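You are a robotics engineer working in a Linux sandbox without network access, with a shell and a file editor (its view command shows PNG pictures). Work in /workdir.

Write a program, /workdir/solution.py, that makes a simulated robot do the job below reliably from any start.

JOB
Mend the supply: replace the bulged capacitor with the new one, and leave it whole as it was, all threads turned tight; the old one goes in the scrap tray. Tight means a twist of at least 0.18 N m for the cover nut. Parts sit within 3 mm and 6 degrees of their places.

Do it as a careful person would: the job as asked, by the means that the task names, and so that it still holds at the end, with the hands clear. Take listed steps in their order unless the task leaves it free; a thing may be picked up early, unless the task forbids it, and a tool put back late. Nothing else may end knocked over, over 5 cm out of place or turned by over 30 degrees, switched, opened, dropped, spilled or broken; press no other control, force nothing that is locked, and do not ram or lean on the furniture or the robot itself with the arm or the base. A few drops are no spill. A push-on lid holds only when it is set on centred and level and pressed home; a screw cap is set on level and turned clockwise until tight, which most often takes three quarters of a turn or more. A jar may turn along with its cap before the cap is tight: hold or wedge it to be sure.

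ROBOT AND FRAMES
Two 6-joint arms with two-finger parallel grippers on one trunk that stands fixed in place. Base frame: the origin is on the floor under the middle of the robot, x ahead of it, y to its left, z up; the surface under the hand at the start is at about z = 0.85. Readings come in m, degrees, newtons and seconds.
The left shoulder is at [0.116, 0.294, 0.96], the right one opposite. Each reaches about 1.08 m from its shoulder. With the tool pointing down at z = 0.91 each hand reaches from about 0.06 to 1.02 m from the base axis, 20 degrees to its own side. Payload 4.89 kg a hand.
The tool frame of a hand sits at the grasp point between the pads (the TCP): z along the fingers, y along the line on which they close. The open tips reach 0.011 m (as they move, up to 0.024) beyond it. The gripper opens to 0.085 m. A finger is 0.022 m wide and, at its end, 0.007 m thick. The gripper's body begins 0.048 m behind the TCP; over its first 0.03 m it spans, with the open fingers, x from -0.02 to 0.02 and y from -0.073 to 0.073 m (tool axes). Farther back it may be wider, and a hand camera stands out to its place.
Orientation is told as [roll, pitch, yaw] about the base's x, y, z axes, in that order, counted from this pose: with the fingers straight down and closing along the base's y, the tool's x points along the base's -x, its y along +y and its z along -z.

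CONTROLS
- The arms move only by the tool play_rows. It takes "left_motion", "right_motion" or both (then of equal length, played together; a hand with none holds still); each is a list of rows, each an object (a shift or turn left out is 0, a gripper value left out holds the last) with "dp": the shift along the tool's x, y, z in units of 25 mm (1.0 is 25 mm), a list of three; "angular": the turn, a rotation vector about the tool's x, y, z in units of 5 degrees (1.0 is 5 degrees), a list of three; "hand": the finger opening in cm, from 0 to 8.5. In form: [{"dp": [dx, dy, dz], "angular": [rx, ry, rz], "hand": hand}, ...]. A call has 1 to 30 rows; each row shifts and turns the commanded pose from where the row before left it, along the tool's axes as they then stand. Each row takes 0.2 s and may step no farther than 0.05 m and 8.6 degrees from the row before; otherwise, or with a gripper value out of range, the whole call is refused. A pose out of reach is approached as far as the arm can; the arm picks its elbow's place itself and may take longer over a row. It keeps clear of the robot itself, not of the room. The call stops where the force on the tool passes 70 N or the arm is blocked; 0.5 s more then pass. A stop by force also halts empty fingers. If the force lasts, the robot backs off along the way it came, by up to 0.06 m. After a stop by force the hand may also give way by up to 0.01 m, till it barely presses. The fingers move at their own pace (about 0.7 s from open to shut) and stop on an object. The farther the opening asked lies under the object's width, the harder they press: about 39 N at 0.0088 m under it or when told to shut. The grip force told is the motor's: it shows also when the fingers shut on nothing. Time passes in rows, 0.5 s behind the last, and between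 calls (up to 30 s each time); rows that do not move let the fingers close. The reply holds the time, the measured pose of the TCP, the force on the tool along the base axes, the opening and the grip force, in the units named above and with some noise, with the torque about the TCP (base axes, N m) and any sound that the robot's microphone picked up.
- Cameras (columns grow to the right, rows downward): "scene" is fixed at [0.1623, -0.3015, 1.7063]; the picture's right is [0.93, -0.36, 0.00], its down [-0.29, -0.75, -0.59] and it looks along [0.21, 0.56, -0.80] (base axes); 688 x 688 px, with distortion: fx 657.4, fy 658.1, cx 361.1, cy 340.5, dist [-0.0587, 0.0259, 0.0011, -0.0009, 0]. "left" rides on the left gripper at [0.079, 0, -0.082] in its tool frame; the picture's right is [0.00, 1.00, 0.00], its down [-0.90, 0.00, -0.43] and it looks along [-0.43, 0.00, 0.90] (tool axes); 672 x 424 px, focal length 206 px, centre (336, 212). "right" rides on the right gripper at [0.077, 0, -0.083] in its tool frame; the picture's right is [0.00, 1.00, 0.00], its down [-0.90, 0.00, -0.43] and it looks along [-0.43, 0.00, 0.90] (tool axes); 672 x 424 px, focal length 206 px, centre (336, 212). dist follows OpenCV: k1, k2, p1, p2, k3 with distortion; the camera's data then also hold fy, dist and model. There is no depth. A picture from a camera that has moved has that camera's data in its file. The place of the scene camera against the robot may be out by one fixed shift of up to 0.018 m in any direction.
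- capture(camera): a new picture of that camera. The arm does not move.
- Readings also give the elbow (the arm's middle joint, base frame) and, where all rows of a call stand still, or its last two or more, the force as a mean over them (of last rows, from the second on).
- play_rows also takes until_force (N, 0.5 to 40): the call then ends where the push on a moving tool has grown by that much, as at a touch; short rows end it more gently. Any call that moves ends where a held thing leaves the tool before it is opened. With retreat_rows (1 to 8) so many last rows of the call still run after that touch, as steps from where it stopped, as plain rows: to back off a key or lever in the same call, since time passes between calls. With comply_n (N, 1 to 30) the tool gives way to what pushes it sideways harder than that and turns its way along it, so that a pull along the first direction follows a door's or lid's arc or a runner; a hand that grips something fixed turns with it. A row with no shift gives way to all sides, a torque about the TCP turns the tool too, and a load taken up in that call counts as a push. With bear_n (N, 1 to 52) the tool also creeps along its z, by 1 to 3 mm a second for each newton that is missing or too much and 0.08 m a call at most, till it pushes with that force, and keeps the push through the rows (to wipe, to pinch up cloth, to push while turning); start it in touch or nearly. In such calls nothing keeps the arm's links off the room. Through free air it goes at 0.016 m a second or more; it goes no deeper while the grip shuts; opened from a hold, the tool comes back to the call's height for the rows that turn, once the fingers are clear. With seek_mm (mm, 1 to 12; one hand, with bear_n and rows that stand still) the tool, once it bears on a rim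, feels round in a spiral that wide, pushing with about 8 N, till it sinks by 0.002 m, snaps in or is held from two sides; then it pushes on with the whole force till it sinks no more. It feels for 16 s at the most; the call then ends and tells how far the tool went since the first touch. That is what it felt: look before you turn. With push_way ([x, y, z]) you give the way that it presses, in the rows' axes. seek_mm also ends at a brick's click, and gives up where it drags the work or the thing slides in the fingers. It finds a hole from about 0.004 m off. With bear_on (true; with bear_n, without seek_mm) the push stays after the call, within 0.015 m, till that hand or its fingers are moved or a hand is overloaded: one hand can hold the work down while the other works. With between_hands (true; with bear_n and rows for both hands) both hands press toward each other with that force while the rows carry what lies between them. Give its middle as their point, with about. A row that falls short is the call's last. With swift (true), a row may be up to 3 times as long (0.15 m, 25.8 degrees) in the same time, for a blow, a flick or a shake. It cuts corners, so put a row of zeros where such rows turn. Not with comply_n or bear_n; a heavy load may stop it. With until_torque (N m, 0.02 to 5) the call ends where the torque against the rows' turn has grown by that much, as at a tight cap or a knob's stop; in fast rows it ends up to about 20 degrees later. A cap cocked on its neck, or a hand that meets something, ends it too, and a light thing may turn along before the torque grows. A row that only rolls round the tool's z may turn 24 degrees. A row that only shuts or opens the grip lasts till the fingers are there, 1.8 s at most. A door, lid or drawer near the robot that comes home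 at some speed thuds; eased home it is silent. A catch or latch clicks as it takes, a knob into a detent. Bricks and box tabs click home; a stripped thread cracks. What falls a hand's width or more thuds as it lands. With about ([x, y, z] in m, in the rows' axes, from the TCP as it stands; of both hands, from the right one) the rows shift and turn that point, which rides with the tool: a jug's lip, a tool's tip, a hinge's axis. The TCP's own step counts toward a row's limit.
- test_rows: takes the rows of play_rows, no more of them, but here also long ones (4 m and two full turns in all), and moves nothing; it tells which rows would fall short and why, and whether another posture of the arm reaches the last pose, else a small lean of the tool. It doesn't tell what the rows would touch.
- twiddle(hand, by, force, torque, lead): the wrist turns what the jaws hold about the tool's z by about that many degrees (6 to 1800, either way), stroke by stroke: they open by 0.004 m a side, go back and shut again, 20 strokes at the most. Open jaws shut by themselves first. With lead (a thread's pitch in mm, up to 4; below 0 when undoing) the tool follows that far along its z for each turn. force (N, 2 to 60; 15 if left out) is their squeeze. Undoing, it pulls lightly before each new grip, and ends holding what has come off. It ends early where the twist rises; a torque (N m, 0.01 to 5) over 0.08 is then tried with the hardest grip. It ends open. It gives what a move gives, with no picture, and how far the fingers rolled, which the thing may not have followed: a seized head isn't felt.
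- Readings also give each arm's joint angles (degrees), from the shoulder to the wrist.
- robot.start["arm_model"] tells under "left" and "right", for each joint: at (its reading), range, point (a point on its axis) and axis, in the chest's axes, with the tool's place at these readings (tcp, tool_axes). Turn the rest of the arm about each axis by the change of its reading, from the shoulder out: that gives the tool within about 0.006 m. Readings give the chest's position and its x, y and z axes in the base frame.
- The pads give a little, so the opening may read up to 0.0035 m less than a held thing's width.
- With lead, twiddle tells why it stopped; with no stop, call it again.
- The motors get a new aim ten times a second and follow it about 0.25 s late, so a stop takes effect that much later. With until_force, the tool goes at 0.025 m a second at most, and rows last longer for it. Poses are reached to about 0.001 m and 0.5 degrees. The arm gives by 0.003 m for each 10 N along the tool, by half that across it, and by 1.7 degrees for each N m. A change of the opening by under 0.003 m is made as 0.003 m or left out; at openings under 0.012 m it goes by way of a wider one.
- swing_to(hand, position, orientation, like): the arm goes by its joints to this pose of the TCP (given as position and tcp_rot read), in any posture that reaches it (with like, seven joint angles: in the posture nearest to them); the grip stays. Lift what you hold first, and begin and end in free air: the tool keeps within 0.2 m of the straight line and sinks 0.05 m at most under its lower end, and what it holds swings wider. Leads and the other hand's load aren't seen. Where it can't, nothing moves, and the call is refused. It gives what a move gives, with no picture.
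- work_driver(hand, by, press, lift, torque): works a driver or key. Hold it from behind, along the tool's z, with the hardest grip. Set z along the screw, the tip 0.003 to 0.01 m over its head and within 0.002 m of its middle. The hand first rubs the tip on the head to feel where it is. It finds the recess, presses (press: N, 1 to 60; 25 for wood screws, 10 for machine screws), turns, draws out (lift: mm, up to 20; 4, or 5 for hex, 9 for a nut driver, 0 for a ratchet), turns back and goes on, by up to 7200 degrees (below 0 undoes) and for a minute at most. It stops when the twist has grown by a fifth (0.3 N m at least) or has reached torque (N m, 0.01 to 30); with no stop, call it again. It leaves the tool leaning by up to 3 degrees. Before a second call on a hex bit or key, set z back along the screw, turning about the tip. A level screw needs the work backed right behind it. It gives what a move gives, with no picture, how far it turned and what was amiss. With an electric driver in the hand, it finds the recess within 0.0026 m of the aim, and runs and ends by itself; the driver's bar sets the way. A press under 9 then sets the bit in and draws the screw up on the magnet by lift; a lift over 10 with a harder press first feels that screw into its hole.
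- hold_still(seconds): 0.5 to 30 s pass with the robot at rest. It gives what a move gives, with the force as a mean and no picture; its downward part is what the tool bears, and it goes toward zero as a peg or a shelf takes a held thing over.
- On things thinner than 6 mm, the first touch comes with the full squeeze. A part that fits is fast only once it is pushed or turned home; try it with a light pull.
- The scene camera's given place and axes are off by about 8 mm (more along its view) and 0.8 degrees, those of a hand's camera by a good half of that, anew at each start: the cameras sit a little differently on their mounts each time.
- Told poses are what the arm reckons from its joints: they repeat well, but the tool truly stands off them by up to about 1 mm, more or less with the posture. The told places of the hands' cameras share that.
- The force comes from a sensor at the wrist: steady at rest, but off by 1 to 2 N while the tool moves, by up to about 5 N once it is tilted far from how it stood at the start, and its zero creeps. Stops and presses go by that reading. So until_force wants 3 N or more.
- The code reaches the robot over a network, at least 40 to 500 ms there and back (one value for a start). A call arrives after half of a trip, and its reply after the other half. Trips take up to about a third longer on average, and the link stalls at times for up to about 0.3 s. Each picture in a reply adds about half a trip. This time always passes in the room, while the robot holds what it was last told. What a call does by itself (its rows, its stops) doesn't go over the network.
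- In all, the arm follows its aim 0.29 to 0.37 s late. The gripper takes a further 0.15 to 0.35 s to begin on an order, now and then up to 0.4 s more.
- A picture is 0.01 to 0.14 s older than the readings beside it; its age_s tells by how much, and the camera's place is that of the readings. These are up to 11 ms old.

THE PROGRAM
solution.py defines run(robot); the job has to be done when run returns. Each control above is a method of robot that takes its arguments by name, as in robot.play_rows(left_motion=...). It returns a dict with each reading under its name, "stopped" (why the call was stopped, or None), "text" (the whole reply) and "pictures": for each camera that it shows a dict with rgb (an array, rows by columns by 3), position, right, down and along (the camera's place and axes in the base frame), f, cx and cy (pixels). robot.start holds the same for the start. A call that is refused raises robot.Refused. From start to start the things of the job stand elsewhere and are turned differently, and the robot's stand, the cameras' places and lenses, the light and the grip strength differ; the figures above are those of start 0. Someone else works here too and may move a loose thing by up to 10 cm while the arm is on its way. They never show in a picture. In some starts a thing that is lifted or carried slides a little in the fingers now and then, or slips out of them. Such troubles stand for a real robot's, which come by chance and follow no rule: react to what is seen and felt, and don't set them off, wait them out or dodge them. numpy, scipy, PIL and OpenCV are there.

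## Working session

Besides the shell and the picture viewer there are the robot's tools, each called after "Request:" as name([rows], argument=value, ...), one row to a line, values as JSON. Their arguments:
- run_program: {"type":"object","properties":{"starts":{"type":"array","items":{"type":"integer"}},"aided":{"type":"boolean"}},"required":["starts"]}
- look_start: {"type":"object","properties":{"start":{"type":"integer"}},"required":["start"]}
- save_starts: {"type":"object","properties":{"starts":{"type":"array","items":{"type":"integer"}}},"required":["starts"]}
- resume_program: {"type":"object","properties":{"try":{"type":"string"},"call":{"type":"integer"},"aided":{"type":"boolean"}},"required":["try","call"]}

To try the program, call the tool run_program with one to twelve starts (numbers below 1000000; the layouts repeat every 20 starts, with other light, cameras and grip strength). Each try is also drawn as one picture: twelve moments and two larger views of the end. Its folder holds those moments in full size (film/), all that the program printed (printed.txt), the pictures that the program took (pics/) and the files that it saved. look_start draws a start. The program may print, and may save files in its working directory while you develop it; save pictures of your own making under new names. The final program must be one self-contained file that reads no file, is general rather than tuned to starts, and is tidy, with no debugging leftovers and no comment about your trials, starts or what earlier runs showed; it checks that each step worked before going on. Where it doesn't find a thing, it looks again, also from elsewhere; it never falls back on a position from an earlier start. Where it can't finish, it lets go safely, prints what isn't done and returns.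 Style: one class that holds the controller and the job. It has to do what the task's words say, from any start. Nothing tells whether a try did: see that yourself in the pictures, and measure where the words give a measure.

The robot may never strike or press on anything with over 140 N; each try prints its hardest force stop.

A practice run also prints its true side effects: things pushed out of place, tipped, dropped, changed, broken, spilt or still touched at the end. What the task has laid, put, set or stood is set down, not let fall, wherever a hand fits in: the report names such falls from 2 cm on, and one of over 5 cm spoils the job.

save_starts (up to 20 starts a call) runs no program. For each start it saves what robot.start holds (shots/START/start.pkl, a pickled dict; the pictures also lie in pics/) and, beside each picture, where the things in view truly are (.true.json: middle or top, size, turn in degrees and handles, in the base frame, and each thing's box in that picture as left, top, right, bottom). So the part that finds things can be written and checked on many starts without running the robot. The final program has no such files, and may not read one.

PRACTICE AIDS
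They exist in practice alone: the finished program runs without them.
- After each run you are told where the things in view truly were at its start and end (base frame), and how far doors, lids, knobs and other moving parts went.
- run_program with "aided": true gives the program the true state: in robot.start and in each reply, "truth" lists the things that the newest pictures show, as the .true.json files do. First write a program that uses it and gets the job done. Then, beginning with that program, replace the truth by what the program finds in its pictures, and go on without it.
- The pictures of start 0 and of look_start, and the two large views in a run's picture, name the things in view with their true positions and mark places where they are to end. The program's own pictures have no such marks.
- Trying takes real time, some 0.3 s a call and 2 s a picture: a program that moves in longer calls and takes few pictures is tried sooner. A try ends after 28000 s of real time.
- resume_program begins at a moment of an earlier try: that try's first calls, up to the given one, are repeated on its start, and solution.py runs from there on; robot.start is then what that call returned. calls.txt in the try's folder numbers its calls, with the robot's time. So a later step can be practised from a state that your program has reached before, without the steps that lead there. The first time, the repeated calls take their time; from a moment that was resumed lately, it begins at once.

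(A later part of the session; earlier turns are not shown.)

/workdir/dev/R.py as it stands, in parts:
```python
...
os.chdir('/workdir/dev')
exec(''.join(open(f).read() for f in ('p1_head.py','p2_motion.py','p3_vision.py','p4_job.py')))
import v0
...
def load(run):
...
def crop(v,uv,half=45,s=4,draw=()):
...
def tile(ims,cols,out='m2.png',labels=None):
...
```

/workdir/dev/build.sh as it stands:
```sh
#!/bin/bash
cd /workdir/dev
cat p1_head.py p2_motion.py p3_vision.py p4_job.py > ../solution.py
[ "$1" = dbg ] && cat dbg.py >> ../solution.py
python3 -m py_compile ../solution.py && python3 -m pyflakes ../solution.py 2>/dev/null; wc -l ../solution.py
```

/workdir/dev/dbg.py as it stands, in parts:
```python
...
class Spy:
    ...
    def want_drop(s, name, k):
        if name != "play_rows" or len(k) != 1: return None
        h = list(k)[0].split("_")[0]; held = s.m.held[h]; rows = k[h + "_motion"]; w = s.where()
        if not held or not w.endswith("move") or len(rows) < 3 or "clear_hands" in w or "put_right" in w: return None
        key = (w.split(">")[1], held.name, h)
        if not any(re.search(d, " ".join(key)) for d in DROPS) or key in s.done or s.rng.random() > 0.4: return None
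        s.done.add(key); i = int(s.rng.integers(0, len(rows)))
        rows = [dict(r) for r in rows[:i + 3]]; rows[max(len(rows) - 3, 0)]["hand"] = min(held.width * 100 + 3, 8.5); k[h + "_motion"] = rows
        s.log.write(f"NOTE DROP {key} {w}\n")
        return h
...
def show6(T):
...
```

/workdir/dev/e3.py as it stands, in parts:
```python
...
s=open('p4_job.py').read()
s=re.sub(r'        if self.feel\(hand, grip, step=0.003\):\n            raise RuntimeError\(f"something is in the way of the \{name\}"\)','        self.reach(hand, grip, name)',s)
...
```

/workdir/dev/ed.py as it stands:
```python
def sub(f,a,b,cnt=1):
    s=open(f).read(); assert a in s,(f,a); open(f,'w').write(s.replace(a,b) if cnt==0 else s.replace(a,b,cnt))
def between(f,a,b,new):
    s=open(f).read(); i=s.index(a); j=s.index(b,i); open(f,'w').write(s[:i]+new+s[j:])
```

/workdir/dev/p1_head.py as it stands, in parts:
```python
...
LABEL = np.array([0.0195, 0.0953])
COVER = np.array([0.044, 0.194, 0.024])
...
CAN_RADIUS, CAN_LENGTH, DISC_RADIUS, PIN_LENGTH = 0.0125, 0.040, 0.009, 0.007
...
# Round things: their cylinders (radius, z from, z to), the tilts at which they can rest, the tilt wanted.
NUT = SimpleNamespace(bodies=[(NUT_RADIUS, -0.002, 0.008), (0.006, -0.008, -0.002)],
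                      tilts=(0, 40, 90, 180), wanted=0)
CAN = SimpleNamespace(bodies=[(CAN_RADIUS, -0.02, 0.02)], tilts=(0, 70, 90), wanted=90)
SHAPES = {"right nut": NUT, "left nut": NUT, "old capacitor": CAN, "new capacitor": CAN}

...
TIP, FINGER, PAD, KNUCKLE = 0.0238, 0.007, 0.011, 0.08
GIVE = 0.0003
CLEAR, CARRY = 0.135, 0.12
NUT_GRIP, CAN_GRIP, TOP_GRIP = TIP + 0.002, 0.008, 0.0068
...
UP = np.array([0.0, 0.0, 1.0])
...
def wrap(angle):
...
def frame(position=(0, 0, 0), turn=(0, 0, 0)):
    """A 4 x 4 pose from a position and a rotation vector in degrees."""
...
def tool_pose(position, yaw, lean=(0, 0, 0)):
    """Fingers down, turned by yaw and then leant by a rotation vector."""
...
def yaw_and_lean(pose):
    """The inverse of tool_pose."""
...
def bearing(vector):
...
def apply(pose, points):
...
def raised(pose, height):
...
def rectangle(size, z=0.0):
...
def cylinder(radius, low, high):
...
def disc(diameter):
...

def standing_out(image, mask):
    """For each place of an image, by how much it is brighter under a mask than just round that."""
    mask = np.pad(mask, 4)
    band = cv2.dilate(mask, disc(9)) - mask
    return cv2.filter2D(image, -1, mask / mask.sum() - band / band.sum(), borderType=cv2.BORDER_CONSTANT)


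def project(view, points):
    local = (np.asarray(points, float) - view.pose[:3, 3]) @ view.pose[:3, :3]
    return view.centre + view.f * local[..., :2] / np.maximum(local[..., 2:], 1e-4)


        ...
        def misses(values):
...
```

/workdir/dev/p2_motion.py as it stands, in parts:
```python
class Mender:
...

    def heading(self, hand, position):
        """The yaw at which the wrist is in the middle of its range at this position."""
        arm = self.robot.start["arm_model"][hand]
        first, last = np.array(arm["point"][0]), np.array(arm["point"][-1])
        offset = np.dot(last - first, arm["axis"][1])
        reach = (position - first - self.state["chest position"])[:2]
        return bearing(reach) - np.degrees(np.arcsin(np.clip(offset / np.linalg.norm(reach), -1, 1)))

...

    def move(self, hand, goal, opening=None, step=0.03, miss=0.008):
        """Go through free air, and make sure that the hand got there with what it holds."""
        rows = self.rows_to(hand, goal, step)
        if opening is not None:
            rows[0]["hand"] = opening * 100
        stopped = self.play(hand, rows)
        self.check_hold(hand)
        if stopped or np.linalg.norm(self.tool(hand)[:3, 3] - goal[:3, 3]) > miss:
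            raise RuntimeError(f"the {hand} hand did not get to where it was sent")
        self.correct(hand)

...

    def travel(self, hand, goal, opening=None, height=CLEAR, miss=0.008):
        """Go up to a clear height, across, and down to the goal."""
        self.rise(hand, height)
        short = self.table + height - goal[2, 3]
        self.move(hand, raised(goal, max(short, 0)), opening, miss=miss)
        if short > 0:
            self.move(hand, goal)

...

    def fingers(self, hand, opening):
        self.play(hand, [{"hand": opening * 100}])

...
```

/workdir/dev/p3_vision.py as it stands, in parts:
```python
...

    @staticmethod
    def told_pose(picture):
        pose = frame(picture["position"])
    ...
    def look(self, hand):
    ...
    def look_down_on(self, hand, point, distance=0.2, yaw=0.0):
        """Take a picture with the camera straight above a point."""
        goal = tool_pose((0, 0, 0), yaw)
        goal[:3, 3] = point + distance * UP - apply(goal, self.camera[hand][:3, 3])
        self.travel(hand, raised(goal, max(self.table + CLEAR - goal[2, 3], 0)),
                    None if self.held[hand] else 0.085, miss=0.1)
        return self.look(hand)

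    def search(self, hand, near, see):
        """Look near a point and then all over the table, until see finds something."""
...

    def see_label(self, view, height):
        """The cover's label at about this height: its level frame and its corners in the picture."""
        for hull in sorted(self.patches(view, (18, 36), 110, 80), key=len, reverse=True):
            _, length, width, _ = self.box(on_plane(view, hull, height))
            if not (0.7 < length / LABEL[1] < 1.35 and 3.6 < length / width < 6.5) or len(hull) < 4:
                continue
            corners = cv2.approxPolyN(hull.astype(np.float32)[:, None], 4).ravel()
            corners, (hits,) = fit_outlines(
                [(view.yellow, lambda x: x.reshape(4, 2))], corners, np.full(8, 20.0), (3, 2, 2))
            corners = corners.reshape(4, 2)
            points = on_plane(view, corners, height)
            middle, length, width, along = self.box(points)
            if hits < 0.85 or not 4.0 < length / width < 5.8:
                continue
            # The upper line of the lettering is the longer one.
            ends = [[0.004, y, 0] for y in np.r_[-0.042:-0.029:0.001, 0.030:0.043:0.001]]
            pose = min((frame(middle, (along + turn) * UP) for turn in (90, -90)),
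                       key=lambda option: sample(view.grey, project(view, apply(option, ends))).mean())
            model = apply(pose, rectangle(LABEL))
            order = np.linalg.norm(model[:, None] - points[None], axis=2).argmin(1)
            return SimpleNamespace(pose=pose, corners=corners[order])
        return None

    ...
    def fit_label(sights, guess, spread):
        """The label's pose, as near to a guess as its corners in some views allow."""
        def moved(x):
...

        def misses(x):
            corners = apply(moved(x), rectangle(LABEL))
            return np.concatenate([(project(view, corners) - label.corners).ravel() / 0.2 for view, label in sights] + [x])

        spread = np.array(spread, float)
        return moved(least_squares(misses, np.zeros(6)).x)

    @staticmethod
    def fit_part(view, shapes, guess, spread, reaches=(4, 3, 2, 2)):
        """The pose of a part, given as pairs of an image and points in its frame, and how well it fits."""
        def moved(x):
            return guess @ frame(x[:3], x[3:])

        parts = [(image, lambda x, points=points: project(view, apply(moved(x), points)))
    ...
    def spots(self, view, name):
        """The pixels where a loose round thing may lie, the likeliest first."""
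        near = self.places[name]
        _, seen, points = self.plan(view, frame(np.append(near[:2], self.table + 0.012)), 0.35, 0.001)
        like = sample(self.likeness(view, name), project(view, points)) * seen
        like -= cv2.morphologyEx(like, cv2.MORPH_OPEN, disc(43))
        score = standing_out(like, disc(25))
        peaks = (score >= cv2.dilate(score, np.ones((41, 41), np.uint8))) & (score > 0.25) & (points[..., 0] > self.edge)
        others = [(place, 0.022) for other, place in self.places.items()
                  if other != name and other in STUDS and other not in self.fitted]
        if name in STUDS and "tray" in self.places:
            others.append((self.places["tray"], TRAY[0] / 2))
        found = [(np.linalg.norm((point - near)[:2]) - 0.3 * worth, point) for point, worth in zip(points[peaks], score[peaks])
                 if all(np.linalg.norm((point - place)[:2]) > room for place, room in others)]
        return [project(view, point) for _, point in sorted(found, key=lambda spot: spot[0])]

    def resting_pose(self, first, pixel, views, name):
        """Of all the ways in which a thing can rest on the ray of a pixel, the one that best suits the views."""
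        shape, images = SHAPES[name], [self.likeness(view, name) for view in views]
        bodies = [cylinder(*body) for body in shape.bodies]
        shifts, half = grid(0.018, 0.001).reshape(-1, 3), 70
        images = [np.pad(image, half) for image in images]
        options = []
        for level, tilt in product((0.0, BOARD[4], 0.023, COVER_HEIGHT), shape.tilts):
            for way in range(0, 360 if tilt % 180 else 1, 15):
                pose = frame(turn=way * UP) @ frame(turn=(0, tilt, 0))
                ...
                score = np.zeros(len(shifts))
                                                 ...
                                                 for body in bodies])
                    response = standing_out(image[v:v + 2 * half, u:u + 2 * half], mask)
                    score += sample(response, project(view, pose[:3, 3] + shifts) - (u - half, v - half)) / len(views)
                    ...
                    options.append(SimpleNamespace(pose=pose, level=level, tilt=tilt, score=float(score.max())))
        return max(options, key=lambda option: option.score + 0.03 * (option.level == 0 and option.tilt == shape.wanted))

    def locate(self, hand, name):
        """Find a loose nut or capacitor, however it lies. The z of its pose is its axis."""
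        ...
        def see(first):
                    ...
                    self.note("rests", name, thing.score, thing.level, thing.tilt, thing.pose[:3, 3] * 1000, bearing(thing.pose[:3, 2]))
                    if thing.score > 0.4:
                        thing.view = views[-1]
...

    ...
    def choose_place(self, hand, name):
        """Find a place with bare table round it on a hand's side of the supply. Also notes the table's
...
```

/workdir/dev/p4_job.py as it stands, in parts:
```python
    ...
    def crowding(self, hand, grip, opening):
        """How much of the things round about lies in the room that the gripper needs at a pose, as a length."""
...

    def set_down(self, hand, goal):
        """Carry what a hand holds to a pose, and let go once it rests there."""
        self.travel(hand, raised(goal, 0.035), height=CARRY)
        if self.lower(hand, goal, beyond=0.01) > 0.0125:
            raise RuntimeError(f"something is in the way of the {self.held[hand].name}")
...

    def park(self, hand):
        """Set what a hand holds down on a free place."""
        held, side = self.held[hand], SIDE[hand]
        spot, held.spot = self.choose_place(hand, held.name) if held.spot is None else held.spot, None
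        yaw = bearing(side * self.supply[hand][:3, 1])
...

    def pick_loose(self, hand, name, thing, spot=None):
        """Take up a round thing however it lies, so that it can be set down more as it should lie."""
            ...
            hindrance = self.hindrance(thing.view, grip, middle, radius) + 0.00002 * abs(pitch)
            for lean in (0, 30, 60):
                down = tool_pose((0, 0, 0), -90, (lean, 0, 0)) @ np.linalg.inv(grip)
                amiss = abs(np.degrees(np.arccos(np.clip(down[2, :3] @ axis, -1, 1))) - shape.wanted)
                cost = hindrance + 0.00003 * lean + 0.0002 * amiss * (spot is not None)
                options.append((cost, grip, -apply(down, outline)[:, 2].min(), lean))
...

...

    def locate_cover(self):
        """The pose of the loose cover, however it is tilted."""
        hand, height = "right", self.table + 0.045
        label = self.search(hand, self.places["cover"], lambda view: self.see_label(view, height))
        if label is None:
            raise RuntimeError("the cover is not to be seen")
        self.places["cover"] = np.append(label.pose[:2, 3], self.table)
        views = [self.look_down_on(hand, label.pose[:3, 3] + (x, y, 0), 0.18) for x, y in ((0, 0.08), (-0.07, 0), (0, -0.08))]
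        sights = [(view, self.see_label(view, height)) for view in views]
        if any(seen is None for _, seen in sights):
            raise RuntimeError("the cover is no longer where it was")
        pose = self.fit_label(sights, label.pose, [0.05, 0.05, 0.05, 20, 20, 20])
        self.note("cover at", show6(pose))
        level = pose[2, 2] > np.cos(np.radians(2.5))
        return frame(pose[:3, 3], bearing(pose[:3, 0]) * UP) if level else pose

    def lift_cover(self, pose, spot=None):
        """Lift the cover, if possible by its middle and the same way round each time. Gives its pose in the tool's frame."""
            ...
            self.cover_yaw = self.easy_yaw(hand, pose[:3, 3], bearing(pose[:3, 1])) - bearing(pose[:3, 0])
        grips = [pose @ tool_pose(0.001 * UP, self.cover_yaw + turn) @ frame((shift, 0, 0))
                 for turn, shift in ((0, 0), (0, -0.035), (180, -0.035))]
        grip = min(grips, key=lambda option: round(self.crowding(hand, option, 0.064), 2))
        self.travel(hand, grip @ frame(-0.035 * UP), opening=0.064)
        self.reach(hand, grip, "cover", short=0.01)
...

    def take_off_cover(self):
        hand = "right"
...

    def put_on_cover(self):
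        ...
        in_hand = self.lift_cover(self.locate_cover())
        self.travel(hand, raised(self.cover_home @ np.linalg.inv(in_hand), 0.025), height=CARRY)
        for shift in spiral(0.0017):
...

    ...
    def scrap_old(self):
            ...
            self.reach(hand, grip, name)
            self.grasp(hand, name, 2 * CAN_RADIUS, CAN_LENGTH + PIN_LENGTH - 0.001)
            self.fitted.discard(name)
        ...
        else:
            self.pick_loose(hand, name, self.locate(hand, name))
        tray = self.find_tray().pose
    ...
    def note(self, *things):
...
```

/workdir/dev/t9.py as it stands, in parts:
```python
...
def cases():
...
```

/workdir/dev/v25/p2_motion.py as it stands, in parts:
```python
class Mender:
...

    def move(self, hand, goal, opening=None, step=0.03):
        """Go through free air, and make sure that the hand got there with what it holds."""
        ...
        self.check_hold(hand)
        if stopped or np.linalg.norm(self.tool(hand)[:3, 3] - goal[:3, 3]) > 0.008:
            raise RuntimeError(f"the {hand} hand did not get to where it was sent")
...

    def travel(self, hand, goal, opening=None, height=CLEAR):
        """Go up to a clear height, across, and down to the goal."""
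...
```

```bash
cd /workdir/dev; cat > t8.py <<'E'
from t9 import *
import R
C=[c for c in cases() if c[5]]
C=[c for c in C if c[5]['tilt']==45][1:]+[c for c in C if c[5]['tilt']==0][:4:3]
R.NUT.bodies[1]=(0.007,-0.008,-0.002); ims=[]
for run,m,name,views,pos,t in C:
    R.NUT.tilts=(t['tilt'],)
    first=views[-1]; th=m.resting_pose(first,project(first,pos),views,name)
    for v in views:
        u=project(v,t['centre']); ims.append(crop(v,u,24,7,[(project(v,apply(th.pose,cylinder(*b))),(255,0,0)) for b in NUT.bodies]))
tile(ims,4)
E
python3 t8.py
```

```text
(no output)
```

View /workdir/dev/m2.png

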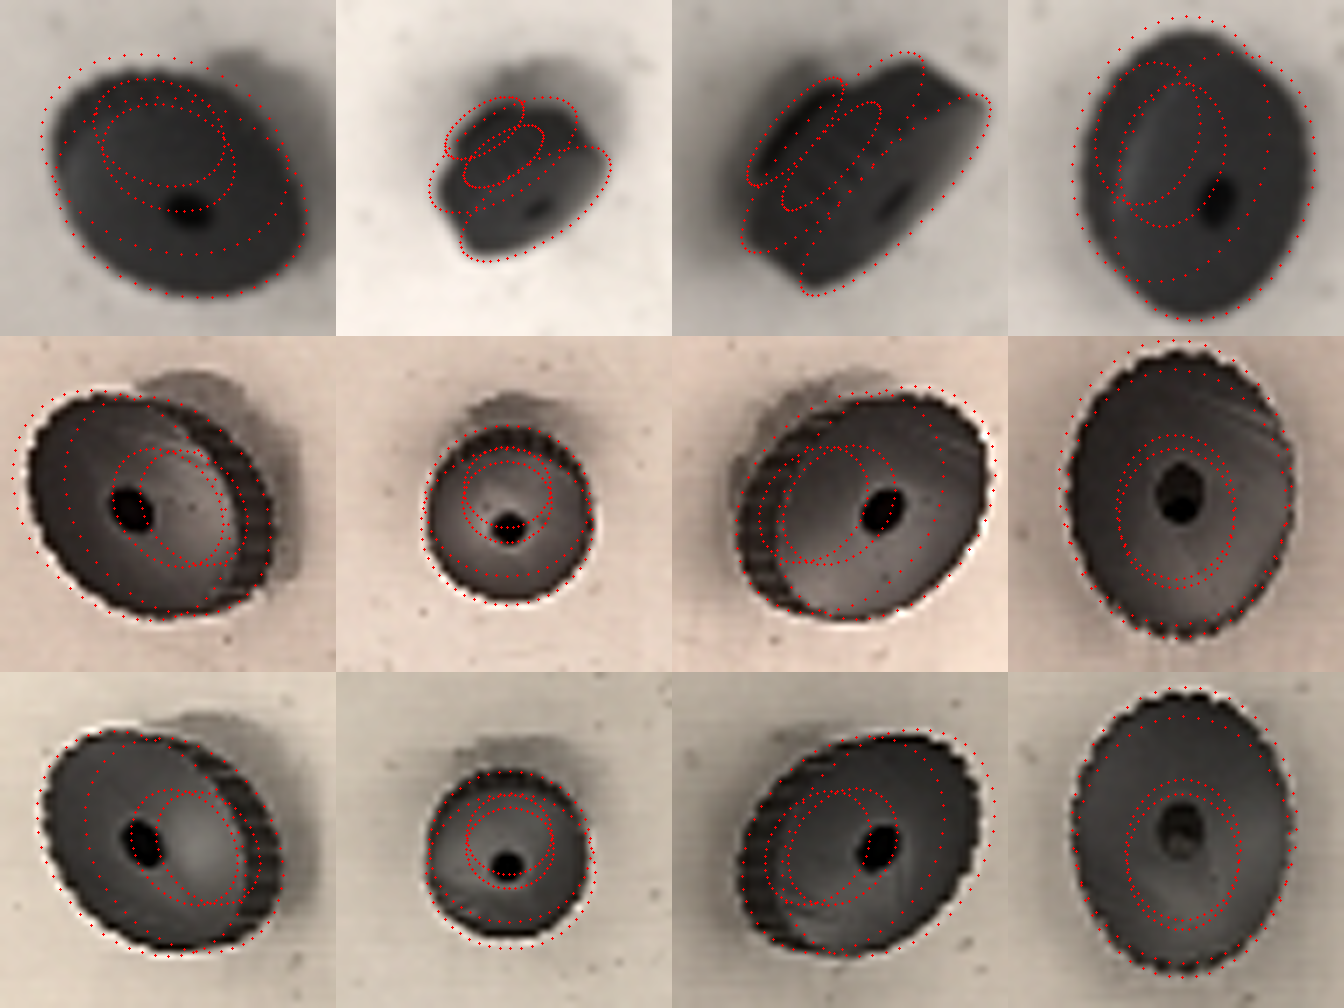

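```bash
cd /workdir/dev; cat > t8.py <<'E'
from t9 import *
import R
C=[c for c in cases() if c[5]]
N=[c for c in C if c[5]['tilt']==45]+[c for c in C if c[5]['tilt']==0][:9:3]
K=[c for c in C if c[5]['tilt']==90][::2]
def mk(a,b):
    def so(image,mask):
        mask=np.pad(mask,4); i=mask-cv2.erode(mask,disc(a)); o=cv2.dilate(mask,disc(b))-mask
        return cv2.filter2D(image,-1,i/i.sum()-o/o.sum(),borderType=cv2.BORDER_CONSTANT)
    return so
def ev(C):
  for run,m,name,views,pos,t in C:
    got=[]
    def mx(o,**k):
        if k and isinstance(o,list) and hasattr(o[0],'tilt'): got.extend(o)
        return builtins.max(o,**k)
    R.max=lambda *a,**k: mx(a[0],**k) if len(a)==1 else builtins.max(*a,**k)
    first=views[-1]; th=m.resting_pose(first,project(first,pos),views,name); best={}
    for o in got: best[o.tilt]=builtins.max(best.get(o.tilt,0),int(o.score*100))
    print('  ',t['tilt'],list(best.values()),end='')
  print()
R.NUT.tilts=(0,45,90,180)
for so in ((99,9),(7,5)):
  R.standing_out=mk(*so)
  for r,lo,hi,rc in ((.0124,-.0015,.007,.0065),(.012,-.0015,.007,.0065),(.012,-.0005,.007,.006),(.012,-.0025,.007,.006)):
    R.NUT.bodies=[(r,lo,hi),(rc,-.008,lo)]; print(so,r,lo,end=''); ev(N)
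  for r,h in ((.012,.0195),(.0115,.019)):
    R.CAN.bodies=[(r,-h,h)]; print(so,r,h,end=''); ev(K)
E
python3 t8.py
```

```text
(99, 9) 0.0124 -0.0015   45 [49, 51, 47, 46]   45 [78, 79, 64, 70]   0 [74, 63, 50, 58]   0 [82, 70, 58, 66]   0 [80, 67, 55, 62]
(99, 9) 0.012 -0.0015   45 [47, 50, 46, 44]   45 [76, 78, 63, 67]   0 [69, 60, 48, 53]   0 [78, 67, 55, 62]   0 [75, 63, 52, 57]
(99, 9) 0.012 -0.0005   45 [47, 49, 44, 43]   45 [74, 77, 60, 66]   0 [67, 57, 46, 50]   0 [76, 64, 52, 59]   0 [72, 60, 49, 54]
(99, 9) 0.012 -0.0025   45 [47, 50, 47, 44]   45 [77, 78, 64, 70]   0 [71, 61, 50, 56]   0 [80, 69, 56, 65]   0 [77, 65, 54, 61]
(99, 9) 0.012 0.0195   90 [47, 77, 80]   90 [51, 75, 84]   90 [48, 66, 76]   90 [38, 69, 75]   90 [32, 54, 56]
(99, 9) 0.0115 0.019   90 [45, 80, 80]   90 [49, 75, 80]   90 [47, 66, 74]   90 [39, 72, 74]   90 [31, 57, 56]
(7, 5) 0.0124 -0.0015   45 [35, 43, 34, 28]   45 [53, 61, 45, 42]   0 [66, 52, 38, 39]   0 [71, 55, 42, 45]   0 [71, 52, 40, 41]
(7, 5) 0.012 -0.0015   45 [34, 40, 33, 26]   45 [50, 60, 43, 42]   0 [59, 49, 38, 37]   0 [64, 51, 40, 43]   0 [62, 47, 39, 39]
(7, 5) 0.012 -0.0005   45 [36, 38, 31, 25]   45 [49, 59, 40, 41]   0 [57, 47, 34, 35]   0 [61, 48, 36, 41]   0 [58, 45, 35, 37]
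(7, 5) 0.012 -0.0025   45 [34, 42, 34, 26]   45 [52, 61, 46, 43]   0 [62, 51, 39, 39]   0 [69, 53, 42, 46]   0 [65, 50, 40, 41]
(7, 5) 0.012 0.0195   90 [19, 37, 48]   90 [26, 39, 60]   90 [31, 39, 59]   90 [15, 32, 38]   90 [18, 30, 33]
(7, 5) 0.0115 0.019   90 [19, 43, 54]   90 [26, 45, 56]   90 [30, 46, 60]   90 [16, 38, 43]   90 [18, 35, 41]
```

```bash
cd /workdir/dev; cat > o4.py <<'E'
from ed import *
between('p1_head.py','def standing_out','def project','''def standing_out(image, mask, inward, outward):
    """For each place of an image, by how much it is brighter within a mask's outline than beyond it."""
    mask = np.pad(mask, outward)
    inner, outer = mask - cv2.erode(mask, disc(2 * inward + 1)), cv2.dilate(mask, disc(2 * outward + 1)) - mask
    return cv2.filter2D(image, -1, inner / inner.sum() - outer / outer.sum(), borderType=cv2.BORDER_CONSTANT)


''')
between('p1_head.py','NUT = Simple','SHAPES =','''NUT = SimpleNamespace(bodies=[(0.0125, -0.002, 0.007), (0.0065, -0.008, -0.002)], tilts=(0, 45, 90, 180), wanted=0)
CAN = SimpleNamespace(bodies=[(0.0118, -0.019, 0.019)], tilts=(0, 70, 90), wanted=90)
''')
sub('p1_head.py','GIVE = 0.0003','GIVE = 0.0003\nARM, HAND = 0.8, 0.27')
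sub('p3_vision.py','standing_out(like, disc(25))','standing_out(like, disc(25), 13, 4)')
sub('p3_vision.py','u:u + 2 * half], mask)','u:u + 2 * half], mask, 3, 2)')
sub('p3_vision.py','option.score + 0.03 *','option.score + 0.02 *')
sub('p3_vision.py','thing.score > 0.4','thing.score > 0.28')
between('p3_vision.py','        """Take a picture with the camera straight above','        return self.look(hand)','''        """Take a picture with the camera straight above a point, or as near to that as the arm reaches."""
        goal = tool_pose((0, 0, 0), yaw)
        goal[:3, 3] = point + distance * UP - apply(goal, self.camera[hand][:3, 3])
        goal[2, 3] = max(goal[2, 3], self.table + CLEAR)
        wrist = goal[:3, 3] + HAND * UP - self.shoulder(hand)
        goal[:2, 3] -= wrist[:2] * max(1 - np.sqrt(ARM ** 2 - wrist[2] ** 2) / np.linalg.norm(wrist[:2]), 0)
        self.travel(hand, goal, None if self.held[hand] else 0.085)
''')
sub('p2_motion.py','step=0.03, miss=0.008):','step=0.03):'); sub('p2_motion.py','goal[:3, 3]) > miss:','goal[:3, 3]) > 0.008:')
sub('p2_motion.py','height=CLEAR, miss=0.008):','height=CLEAR):'); sub('p2_motion.py',', opening, miss=miss)',', opening)')
between('p2_motion.py','    def heading','        return bearing(reach)','''    def shoulder(self, hand):
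        return np.add(self.state["chest position"], self.robot.start["arm_model"][hand]["point"][0])

    def heading(self, hand, position):
        """The yaw at which the wrist is in the middle of its range at this position."""
        arm = self.robot.start["arm_model"][hand]
        offset = np.dot(np.subtract(arm["point"][-1], arm["point"][0]), arm["axis"][1])
        reach = (position - self.shoulder(hand))[:2]
''')
# label
sub('p3_vision.py','''    def see_label(self, view, height):
        """The cover's label at about this height: its level frame and its corners in the picture."""''','''    def see_label(self, view, height, slimmest=5.8):
        """The cover's label at about this height: its level frame and its corners in the picture, or None."""''')
sub('p3_vision.py','3.6 < length / width < 6.5','3.6 < length / width < 1.12 * slimmest')
sub('p3_vision.py','4.0 < length / width < 5.8','4.0 < length / width < slimmest')
sub('p3_vision.py','''            ends = [[0.004, y, 0] for y in np.r_[-0.042:-0.029:0.001, 0.030:0.043:0.001]]''','''            ends = [[0.205 * width, y * length, 0] for y in np.r_[-0.44:-0.305:0.01, 0.31:0.445:0.01]]''')
sub('p3_vision.py','model = apply(pose, rectangle(LABEL))','model = apply(pose, rectangle(np.array([width, length])))')
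between('p3_vision.py','        def misses(x):\n            corners = apply(moved(x)','    @staticmethod\n    def fit_part','''        def misses(x):
            corners = apply(moved(x), rectangle(LABEL))
            return np.r_[np.ravel([project(view, corners) - pixels for view, pixels in marks]) / 0.2, x]

        spread = np.array(spread, float)
        marks = [(view, np.roll(label.corners, 2 * (label.pose[:3, 1] @ guess[:3, 1] < 0), axis=0))
                 for view, label in sights]
        fit = least_squares(misses, np.zeros(6))
        if np.abs(fit.fun[:-6]).max() * 0.2 > 4:
            raise RuntimeError("the cover is no longer where it was")
        return moved(fit.x)

''')
between('p4_job.py','    def locate_cover','    def lift_cover','''    def locate_cover(self):
        """The pose of the loose cover, however it is tilted."""
        hand, height = "right", self.table + 0.045
        label = self.search(hand, self.places["cover"], lambda view: self.see_label(view, height, 16))
        if label is None:
            raise RuntimeError("the cover is not to be seen")
        self.places["cover"] = np.append(label.pose[:2, 3], self.table)
        views = [self.look_down_on(hand, label.pose[:3, 3] + (x, y, 0), 0.18)
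                 for x, y in ((0, 0.08), (-0.07, 0), (0, -0.08), (0.03, 0))]
        sights = [(view, seen) for view in views for seen in [self.see_label(view, height, 16)] if seen]
        if len(sights) < 2:
            raise RuntimeError("the cover is no longer where it was")
        pose = self.fit_label(sights, sights[-1][1].pose, [0.05, 0.05, 0.05, 30, 30, 30])
        self.note("cover at", len(sights), show6(pose))
        return pose

''')
between('p4_job.py','        grips = [pose @ tool_pose(0.001','        self.travel(hand, grip @ frame(-0.035','''        # The squeeze itself rights a cover that is rolled a little against the fingers.
        roll = np.clip(np.degrees(np.arctan2(pose[2, 0], pose[2, 2])), -22, 22)
        core = pose @ frame(-COVER[2] / 2 * UP, (0, roll, 0))
        grips = [core @ tool_pose((COVER[2] / 2 + 0.001) * UP, self.cover_yaw + turn) @ frame((shift, 0, 0))
                 for turn, shift in ((0, 0), (0, -0.035), (180, -0.035))]
        grip = min(grips, key=lambda option: round(self.crowding(hand, option, 0.064), 2))
''')
between('p4_job.py','    def take_off_cover','        self.travel(hand, raised(self.cover_home','''    def lay_cover_flat(self):
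        """Find the loose cover, and see to it that it lies flat on the table. Gives its pose."""
        hand = "right"
        for _ in range(3):
            pose = self.locate_cover()
            if pose[2, 2] > np.cos(np.radians(4)) and pose[2, 3] < self.table + COVER[2] + 0.004:
                return frame(pose[:3, 3], bearing(pose[:3, 0]) * UP)
            self.lift_cover(pose, self.choose_place(hand, "cover"))
            self.park(hand)
        raise RuntimeError("the cover does not lie flat")

    def take_off_cover(self):
        hand = "right"
        if "cover" in self.fitted:
            self.lift_cover(self.supply[hand], self.choose_place(hand, "cover"))
            self.park(hand)
        else:
            self.lay_cover_flat()

    def put_on_cover(self):
        hand = "right"
        in_hand = self.lift_cover(self.lay_cover_flat())
''')
# parking
sub('p4_job.py','def set_down(self, hand, goal):','def set_down(self, hand, goal, leeway=0.0125):')
sub('p4_job.py','beyond=0.01) > 0.0125:','beyond=0.01) > leeway:')
between('p4_job.py','        spot, held.spot = self.choose_place','    def pick_loose','''        spot, held.spot, leeway = held.spot, None, 0.016
        if spot is None:
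            spot, leeway = self.choose_place(hand, held.name), 0.04
        yaw = bearing(side * self.supply[hand][:3, 1])
        if not held.lean and abs(wrap(yaw - yaw_and_lean(self.aim[hand])[0])) > 90:
            yaw += 180
        lean = -side * held.lean * self.supply[hand][:3, 0]
        self.set_down(hand, tool_pose(spot + held.height * UP, yaw, lean), leeway)

''')
sub('p4_job.py','leeway=0.0125):','leeway=0.016):'); sub('p4_job.py','held.spot, None, 0.016','held.spot, None, 0.016')
sub('p4_job.py','thing, spot=None):','thing, spot, leans=(0, 30, 60)):')
sub('p4_job.py','for lean in (0, 30, 60):','for lean in leans:'); sub('p4_job.py',' * (spot is not None)','')
sub('p4_job.py','self.pick_loose(hand, name, self.locate(hand, name))','self.pick_loose(hand, name, self.locate(hand, name), self.places["tray"], leans=(0,))')
sub('p4_job.py','CAN_LENGTH + PIN_LENGTH - 0.001)','CAN_LENGTH + PIN_LENGTH - 0.001, self.places["tray"])')
sub('dbg.py','''w.endswith("move") or''','''w.endswith("move") or w.endswith(("unscrew>move", "scrap_old>move")) or''')
E
python3 o4.py; ./build.sh dbg; python3 t9.py 027 | cut -c1-100; cat > t8.py <<'E'
from R import *
m,P=load('027_start8'); ps=[p for p in P if 'locate_cover' in p.where][:8]
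S=[(v,m.see_label(v,.895,16)) for v in (view(m,p) for p in ps)]; print([s[1] and show6(s[1].pose).round(0) for s in S])
S=[s for s in S if s[1]]; p=m.fit_label(S,S[-1][1].pose,[.05]*3+[30]*3); print(show6(p), np.degrees(np.arctan2(p[2,0],p[2,2])))
r=np.clip(np.degrees(np.arctan2(p[2,0],p[2,2])),-22,22); print(show6(p@frame(turn=(0,r,0))), m.shoulder('right'))
E
python3 t8.py
```

```text
1425 ../solution.py
027 1 new c T 90 -> 90 0.0 {0: 0.16, 70: 0.36, 90: 0.44} [ 1.   1.6 -0.1] 2.1
027 3 right T 45 -> 45 0.0 {0: 0.36, 45: 0.45, 90: 0.35, 180: 0.3} [-0.9 -0.6 -1.1] 2.2
027 3 old c T 90 -> 90 0.0 {0: 0.19, 70: 0.32, 90: 0.42} [-2.1 -3.7 -1.6] 2.1
027 3 new c T 90 -> 90 0.0 {0: 0.18, 70: 0.33, 90: 0.4} [-2.   3.7 -0.6] 2.0
027 6 right T 0 -> 0 0.0 {0: 0.72, 45: 0.65, 90: 0.47, 180: 0.43} [-0.2 -0.2  0.5] 2.5
027 6 left  T 0 -> 0 0.07 {0: 0.59, 45: 0.38, 90: 0.32, 180: 0.27} [-0.6 -0.1  0.5] 2.2
027 6 left  T 0 -> 0 0.0 {0: 0.72, 45: 0.63, 90: 0.45, 180: 0.47} [-0.4  1.   0.5] 2.2
027 6 old c T None -> 90 0.0 {0: 0.14, 70: 0.14, 90: 0.22} None 2.1
027 6 old c T None -> 90 0.0 {0: 0.03, 70: 0.07, 90: 0.07} None 2.2
027 6 old c T None -> 70 0.0 {70: 0.17, 90: 0.14, 0: 0.12} None 2.2
027 6 old c T None -> 90 0.0 {0: 0.12, 70: 0.15, 90: 0.14} None 2.3
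027 6 old c T None -> 90 0.0 {0: 0.12, 70: 0.17, 90: 0.15} None 2.1
027 6 old c T None -> 90 0.023 {70: 0.14, 90: 0.16, 0: 0.12} None 2.2
027 6 old c T None -> 90 0.0 {0: 0.15, 70: 0.16, 90: 0.19} None 2.1
027 6 old c T None -> 90 0.0 {0: 0.07, 70: 0.16, 90: 0.14} None 2.2
027 6 old c T None -> 90 0.0 {0: 0.13, 70: 0.13, 90: 0.24} None 2.2
027 8 right T 45 -> 45 0.0 {0: 0.53, 45: 0.61, 90: 0.47, 180: 0.43} [-0.1 -0.  -1.3] 2.2
[array([ 456., -122.,  895.,    0.,    0.,    5.]), array([ 455., -119.,  895.,    0.,    0.,    3.]), None, array([ 457., -126.,  895.,    0.,    0.,    5.]), None, None, array([ 458., -130.,  895.,    0.,    0.,    7.]), None]Traceback (most recent call last):
  File "/workdir/dev/t8.py", line 4, in <module>
    S=[s for s in S if s[1]]; p=m.fit_label(S,S[-1][1].pose,[.05]*3+[30]*3); print(show6(p), np.degrees(np.arctan2(p[2,0],p[2,2])))
                                ~~~~~~~~~~~^^^^^^^^^^^^^^^^^^^^^^^^^^^^^^^^
  File "<string>", line 506, in fit_label
RuntimeError: the cover is no longer where it was
```

```bash
cd /workdir/dev; cat > t8.py <<'E'
from R import *
import R
m,P=load('027_start8'); ps=[p for p in P if 'locate_cover' in p.where][:8]
S=[(v,m.see_label(v,.895,16)) for v in (view(m,p) for p in ps)]
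S=[s for s in S if s[1]]
ls=R.least_squares
def f(*a,**k):
    r=ls(*a,**k); print((r.fun[:-6]*.2).reshape(-1,8).round(1), r.x); return r
R.least_squares=f
tile([crop(v,l.corners.mean(0),60,3,[(l.corners,(255,0,0))]) for v,l in S],4)
p=m.fit_label(S,S[-1][1].pose,[.05]*3+[30]*3)
E
python3 t8.py 2>&1 | head -8
```

```text
[[-3.9  2.5 -0.2  3.   2.1 -1.5 -1.5 -0.7]
 [-0.8  2.6  1.9  2.8  0.1 -1.2 -2.1 -0.3]
 [ 3.1 -7.7 -1.5  2.1  4.2 -1.7  1.1 -1.1]
 [ 4.9 -8.6 -4.3  1.2 -4.9  8.6  3.  -1.5]] [-0.    0.13  0.13  0.26 -1.77 -0.12]
Traceback (most recent call last):
  File "/workdir/dev/t8.py", line 11, in <module>
    p=m.fit_label(S,S[-1][1].pose,[.05]*3+[30]*3)
  File "<string>", line 506, in fit_label
```

View /workdir/dev/m2.png

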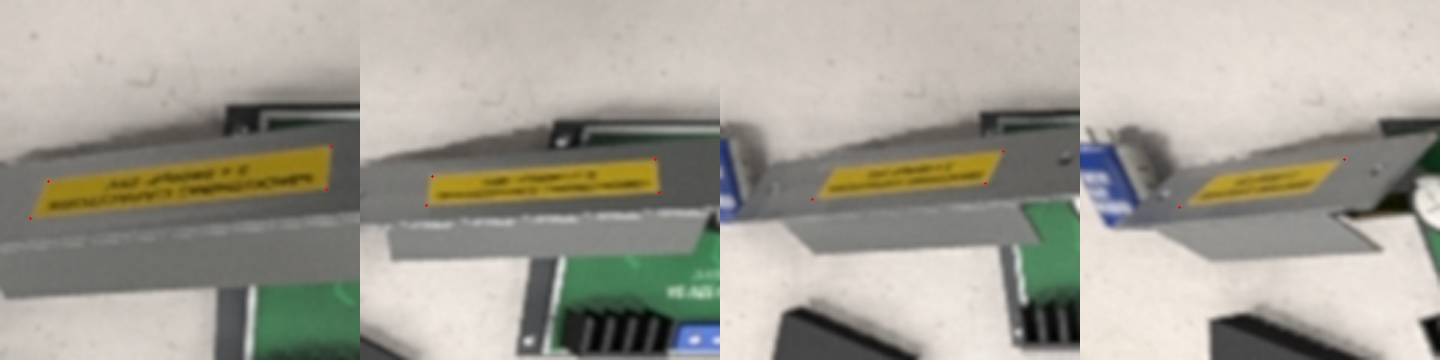

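```bash
cd /workdir/dev; cat > o4.py <<'E'
from ed import *
between('p3_vision.py','            model = apply(pose, rectangle(np','            return SimpleNamespace(pose=pose, corners','''            x, y, _ = apply(np.linalg.inv(pose), points).T
            order = np.lexsort((-x * np.sign(y), np.sign(y)))
''')
E
python3 o4.py; ./build.sh dbg; cat >> t8.py <<'E'
r=np.clip(np.degrees(np.arctan2(p[2,0],p[2,2])),-22,22); print(show6(p),show6(p@frame(turn=(0,r,0))), m.shoulder('right'))
E
python3 t8.py 2>&1 | head -8
```

```text
1425 ../solution.py
[[-0.5  0.4  0.4 -0.1  0.2 -0.2 -0.2  0.8]
 [-0.1  0.7  0.6  0.2  0.   0.  -0.1  1.1]
 [-0.9  0.3  0.9 -0.5  0.3 -0.5 -0.3  0.4]
 [-1.  -0.3  1.2 -1.3  0.5 -1.1 -1.1 -0. ]] [-0.01  0.12  0.11  0.49 -1.85 -0.34]
[ 456.4  -123.74  900.65   17.93  -54.41   -4.24] [ 456.4  -123.74  900.65   17.96  -32.59   -0.72] [ 0.06 -0.42  0.96]
```

```bash
cd /workdir/dev; sed -i 's/ARM, HAND = 0.8, 0.27/ARM, HAND = 0.91, 0.27/' p1_head.py; sed -i 's/^DROPS = .*/DROPS = ["nut", "cover"]/' dbg.py; ./build.sh dbg; cat > ev.py <<'E'
import sys,re,subprocess
for run in sys.argv[2:]:
    print('==',run); seen=set()
    for l in subprocess.run(['python3','lg.py',run,'0','9999',sys.argv[1]],capture_output=True,text=True).stdout.split('\n'):
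        l=re.sub(r'\s+',' ',l.replace('NOTE ','').replace('attempt>','').replace('array','').replace("'",''))
        l=re.sub(r'(\.\d\d\d)\d+',r'\1',l)[:120]
        if l and l not in seen: seen.add(l); print(l)
E
```

```text
1425 ../solution.py
```

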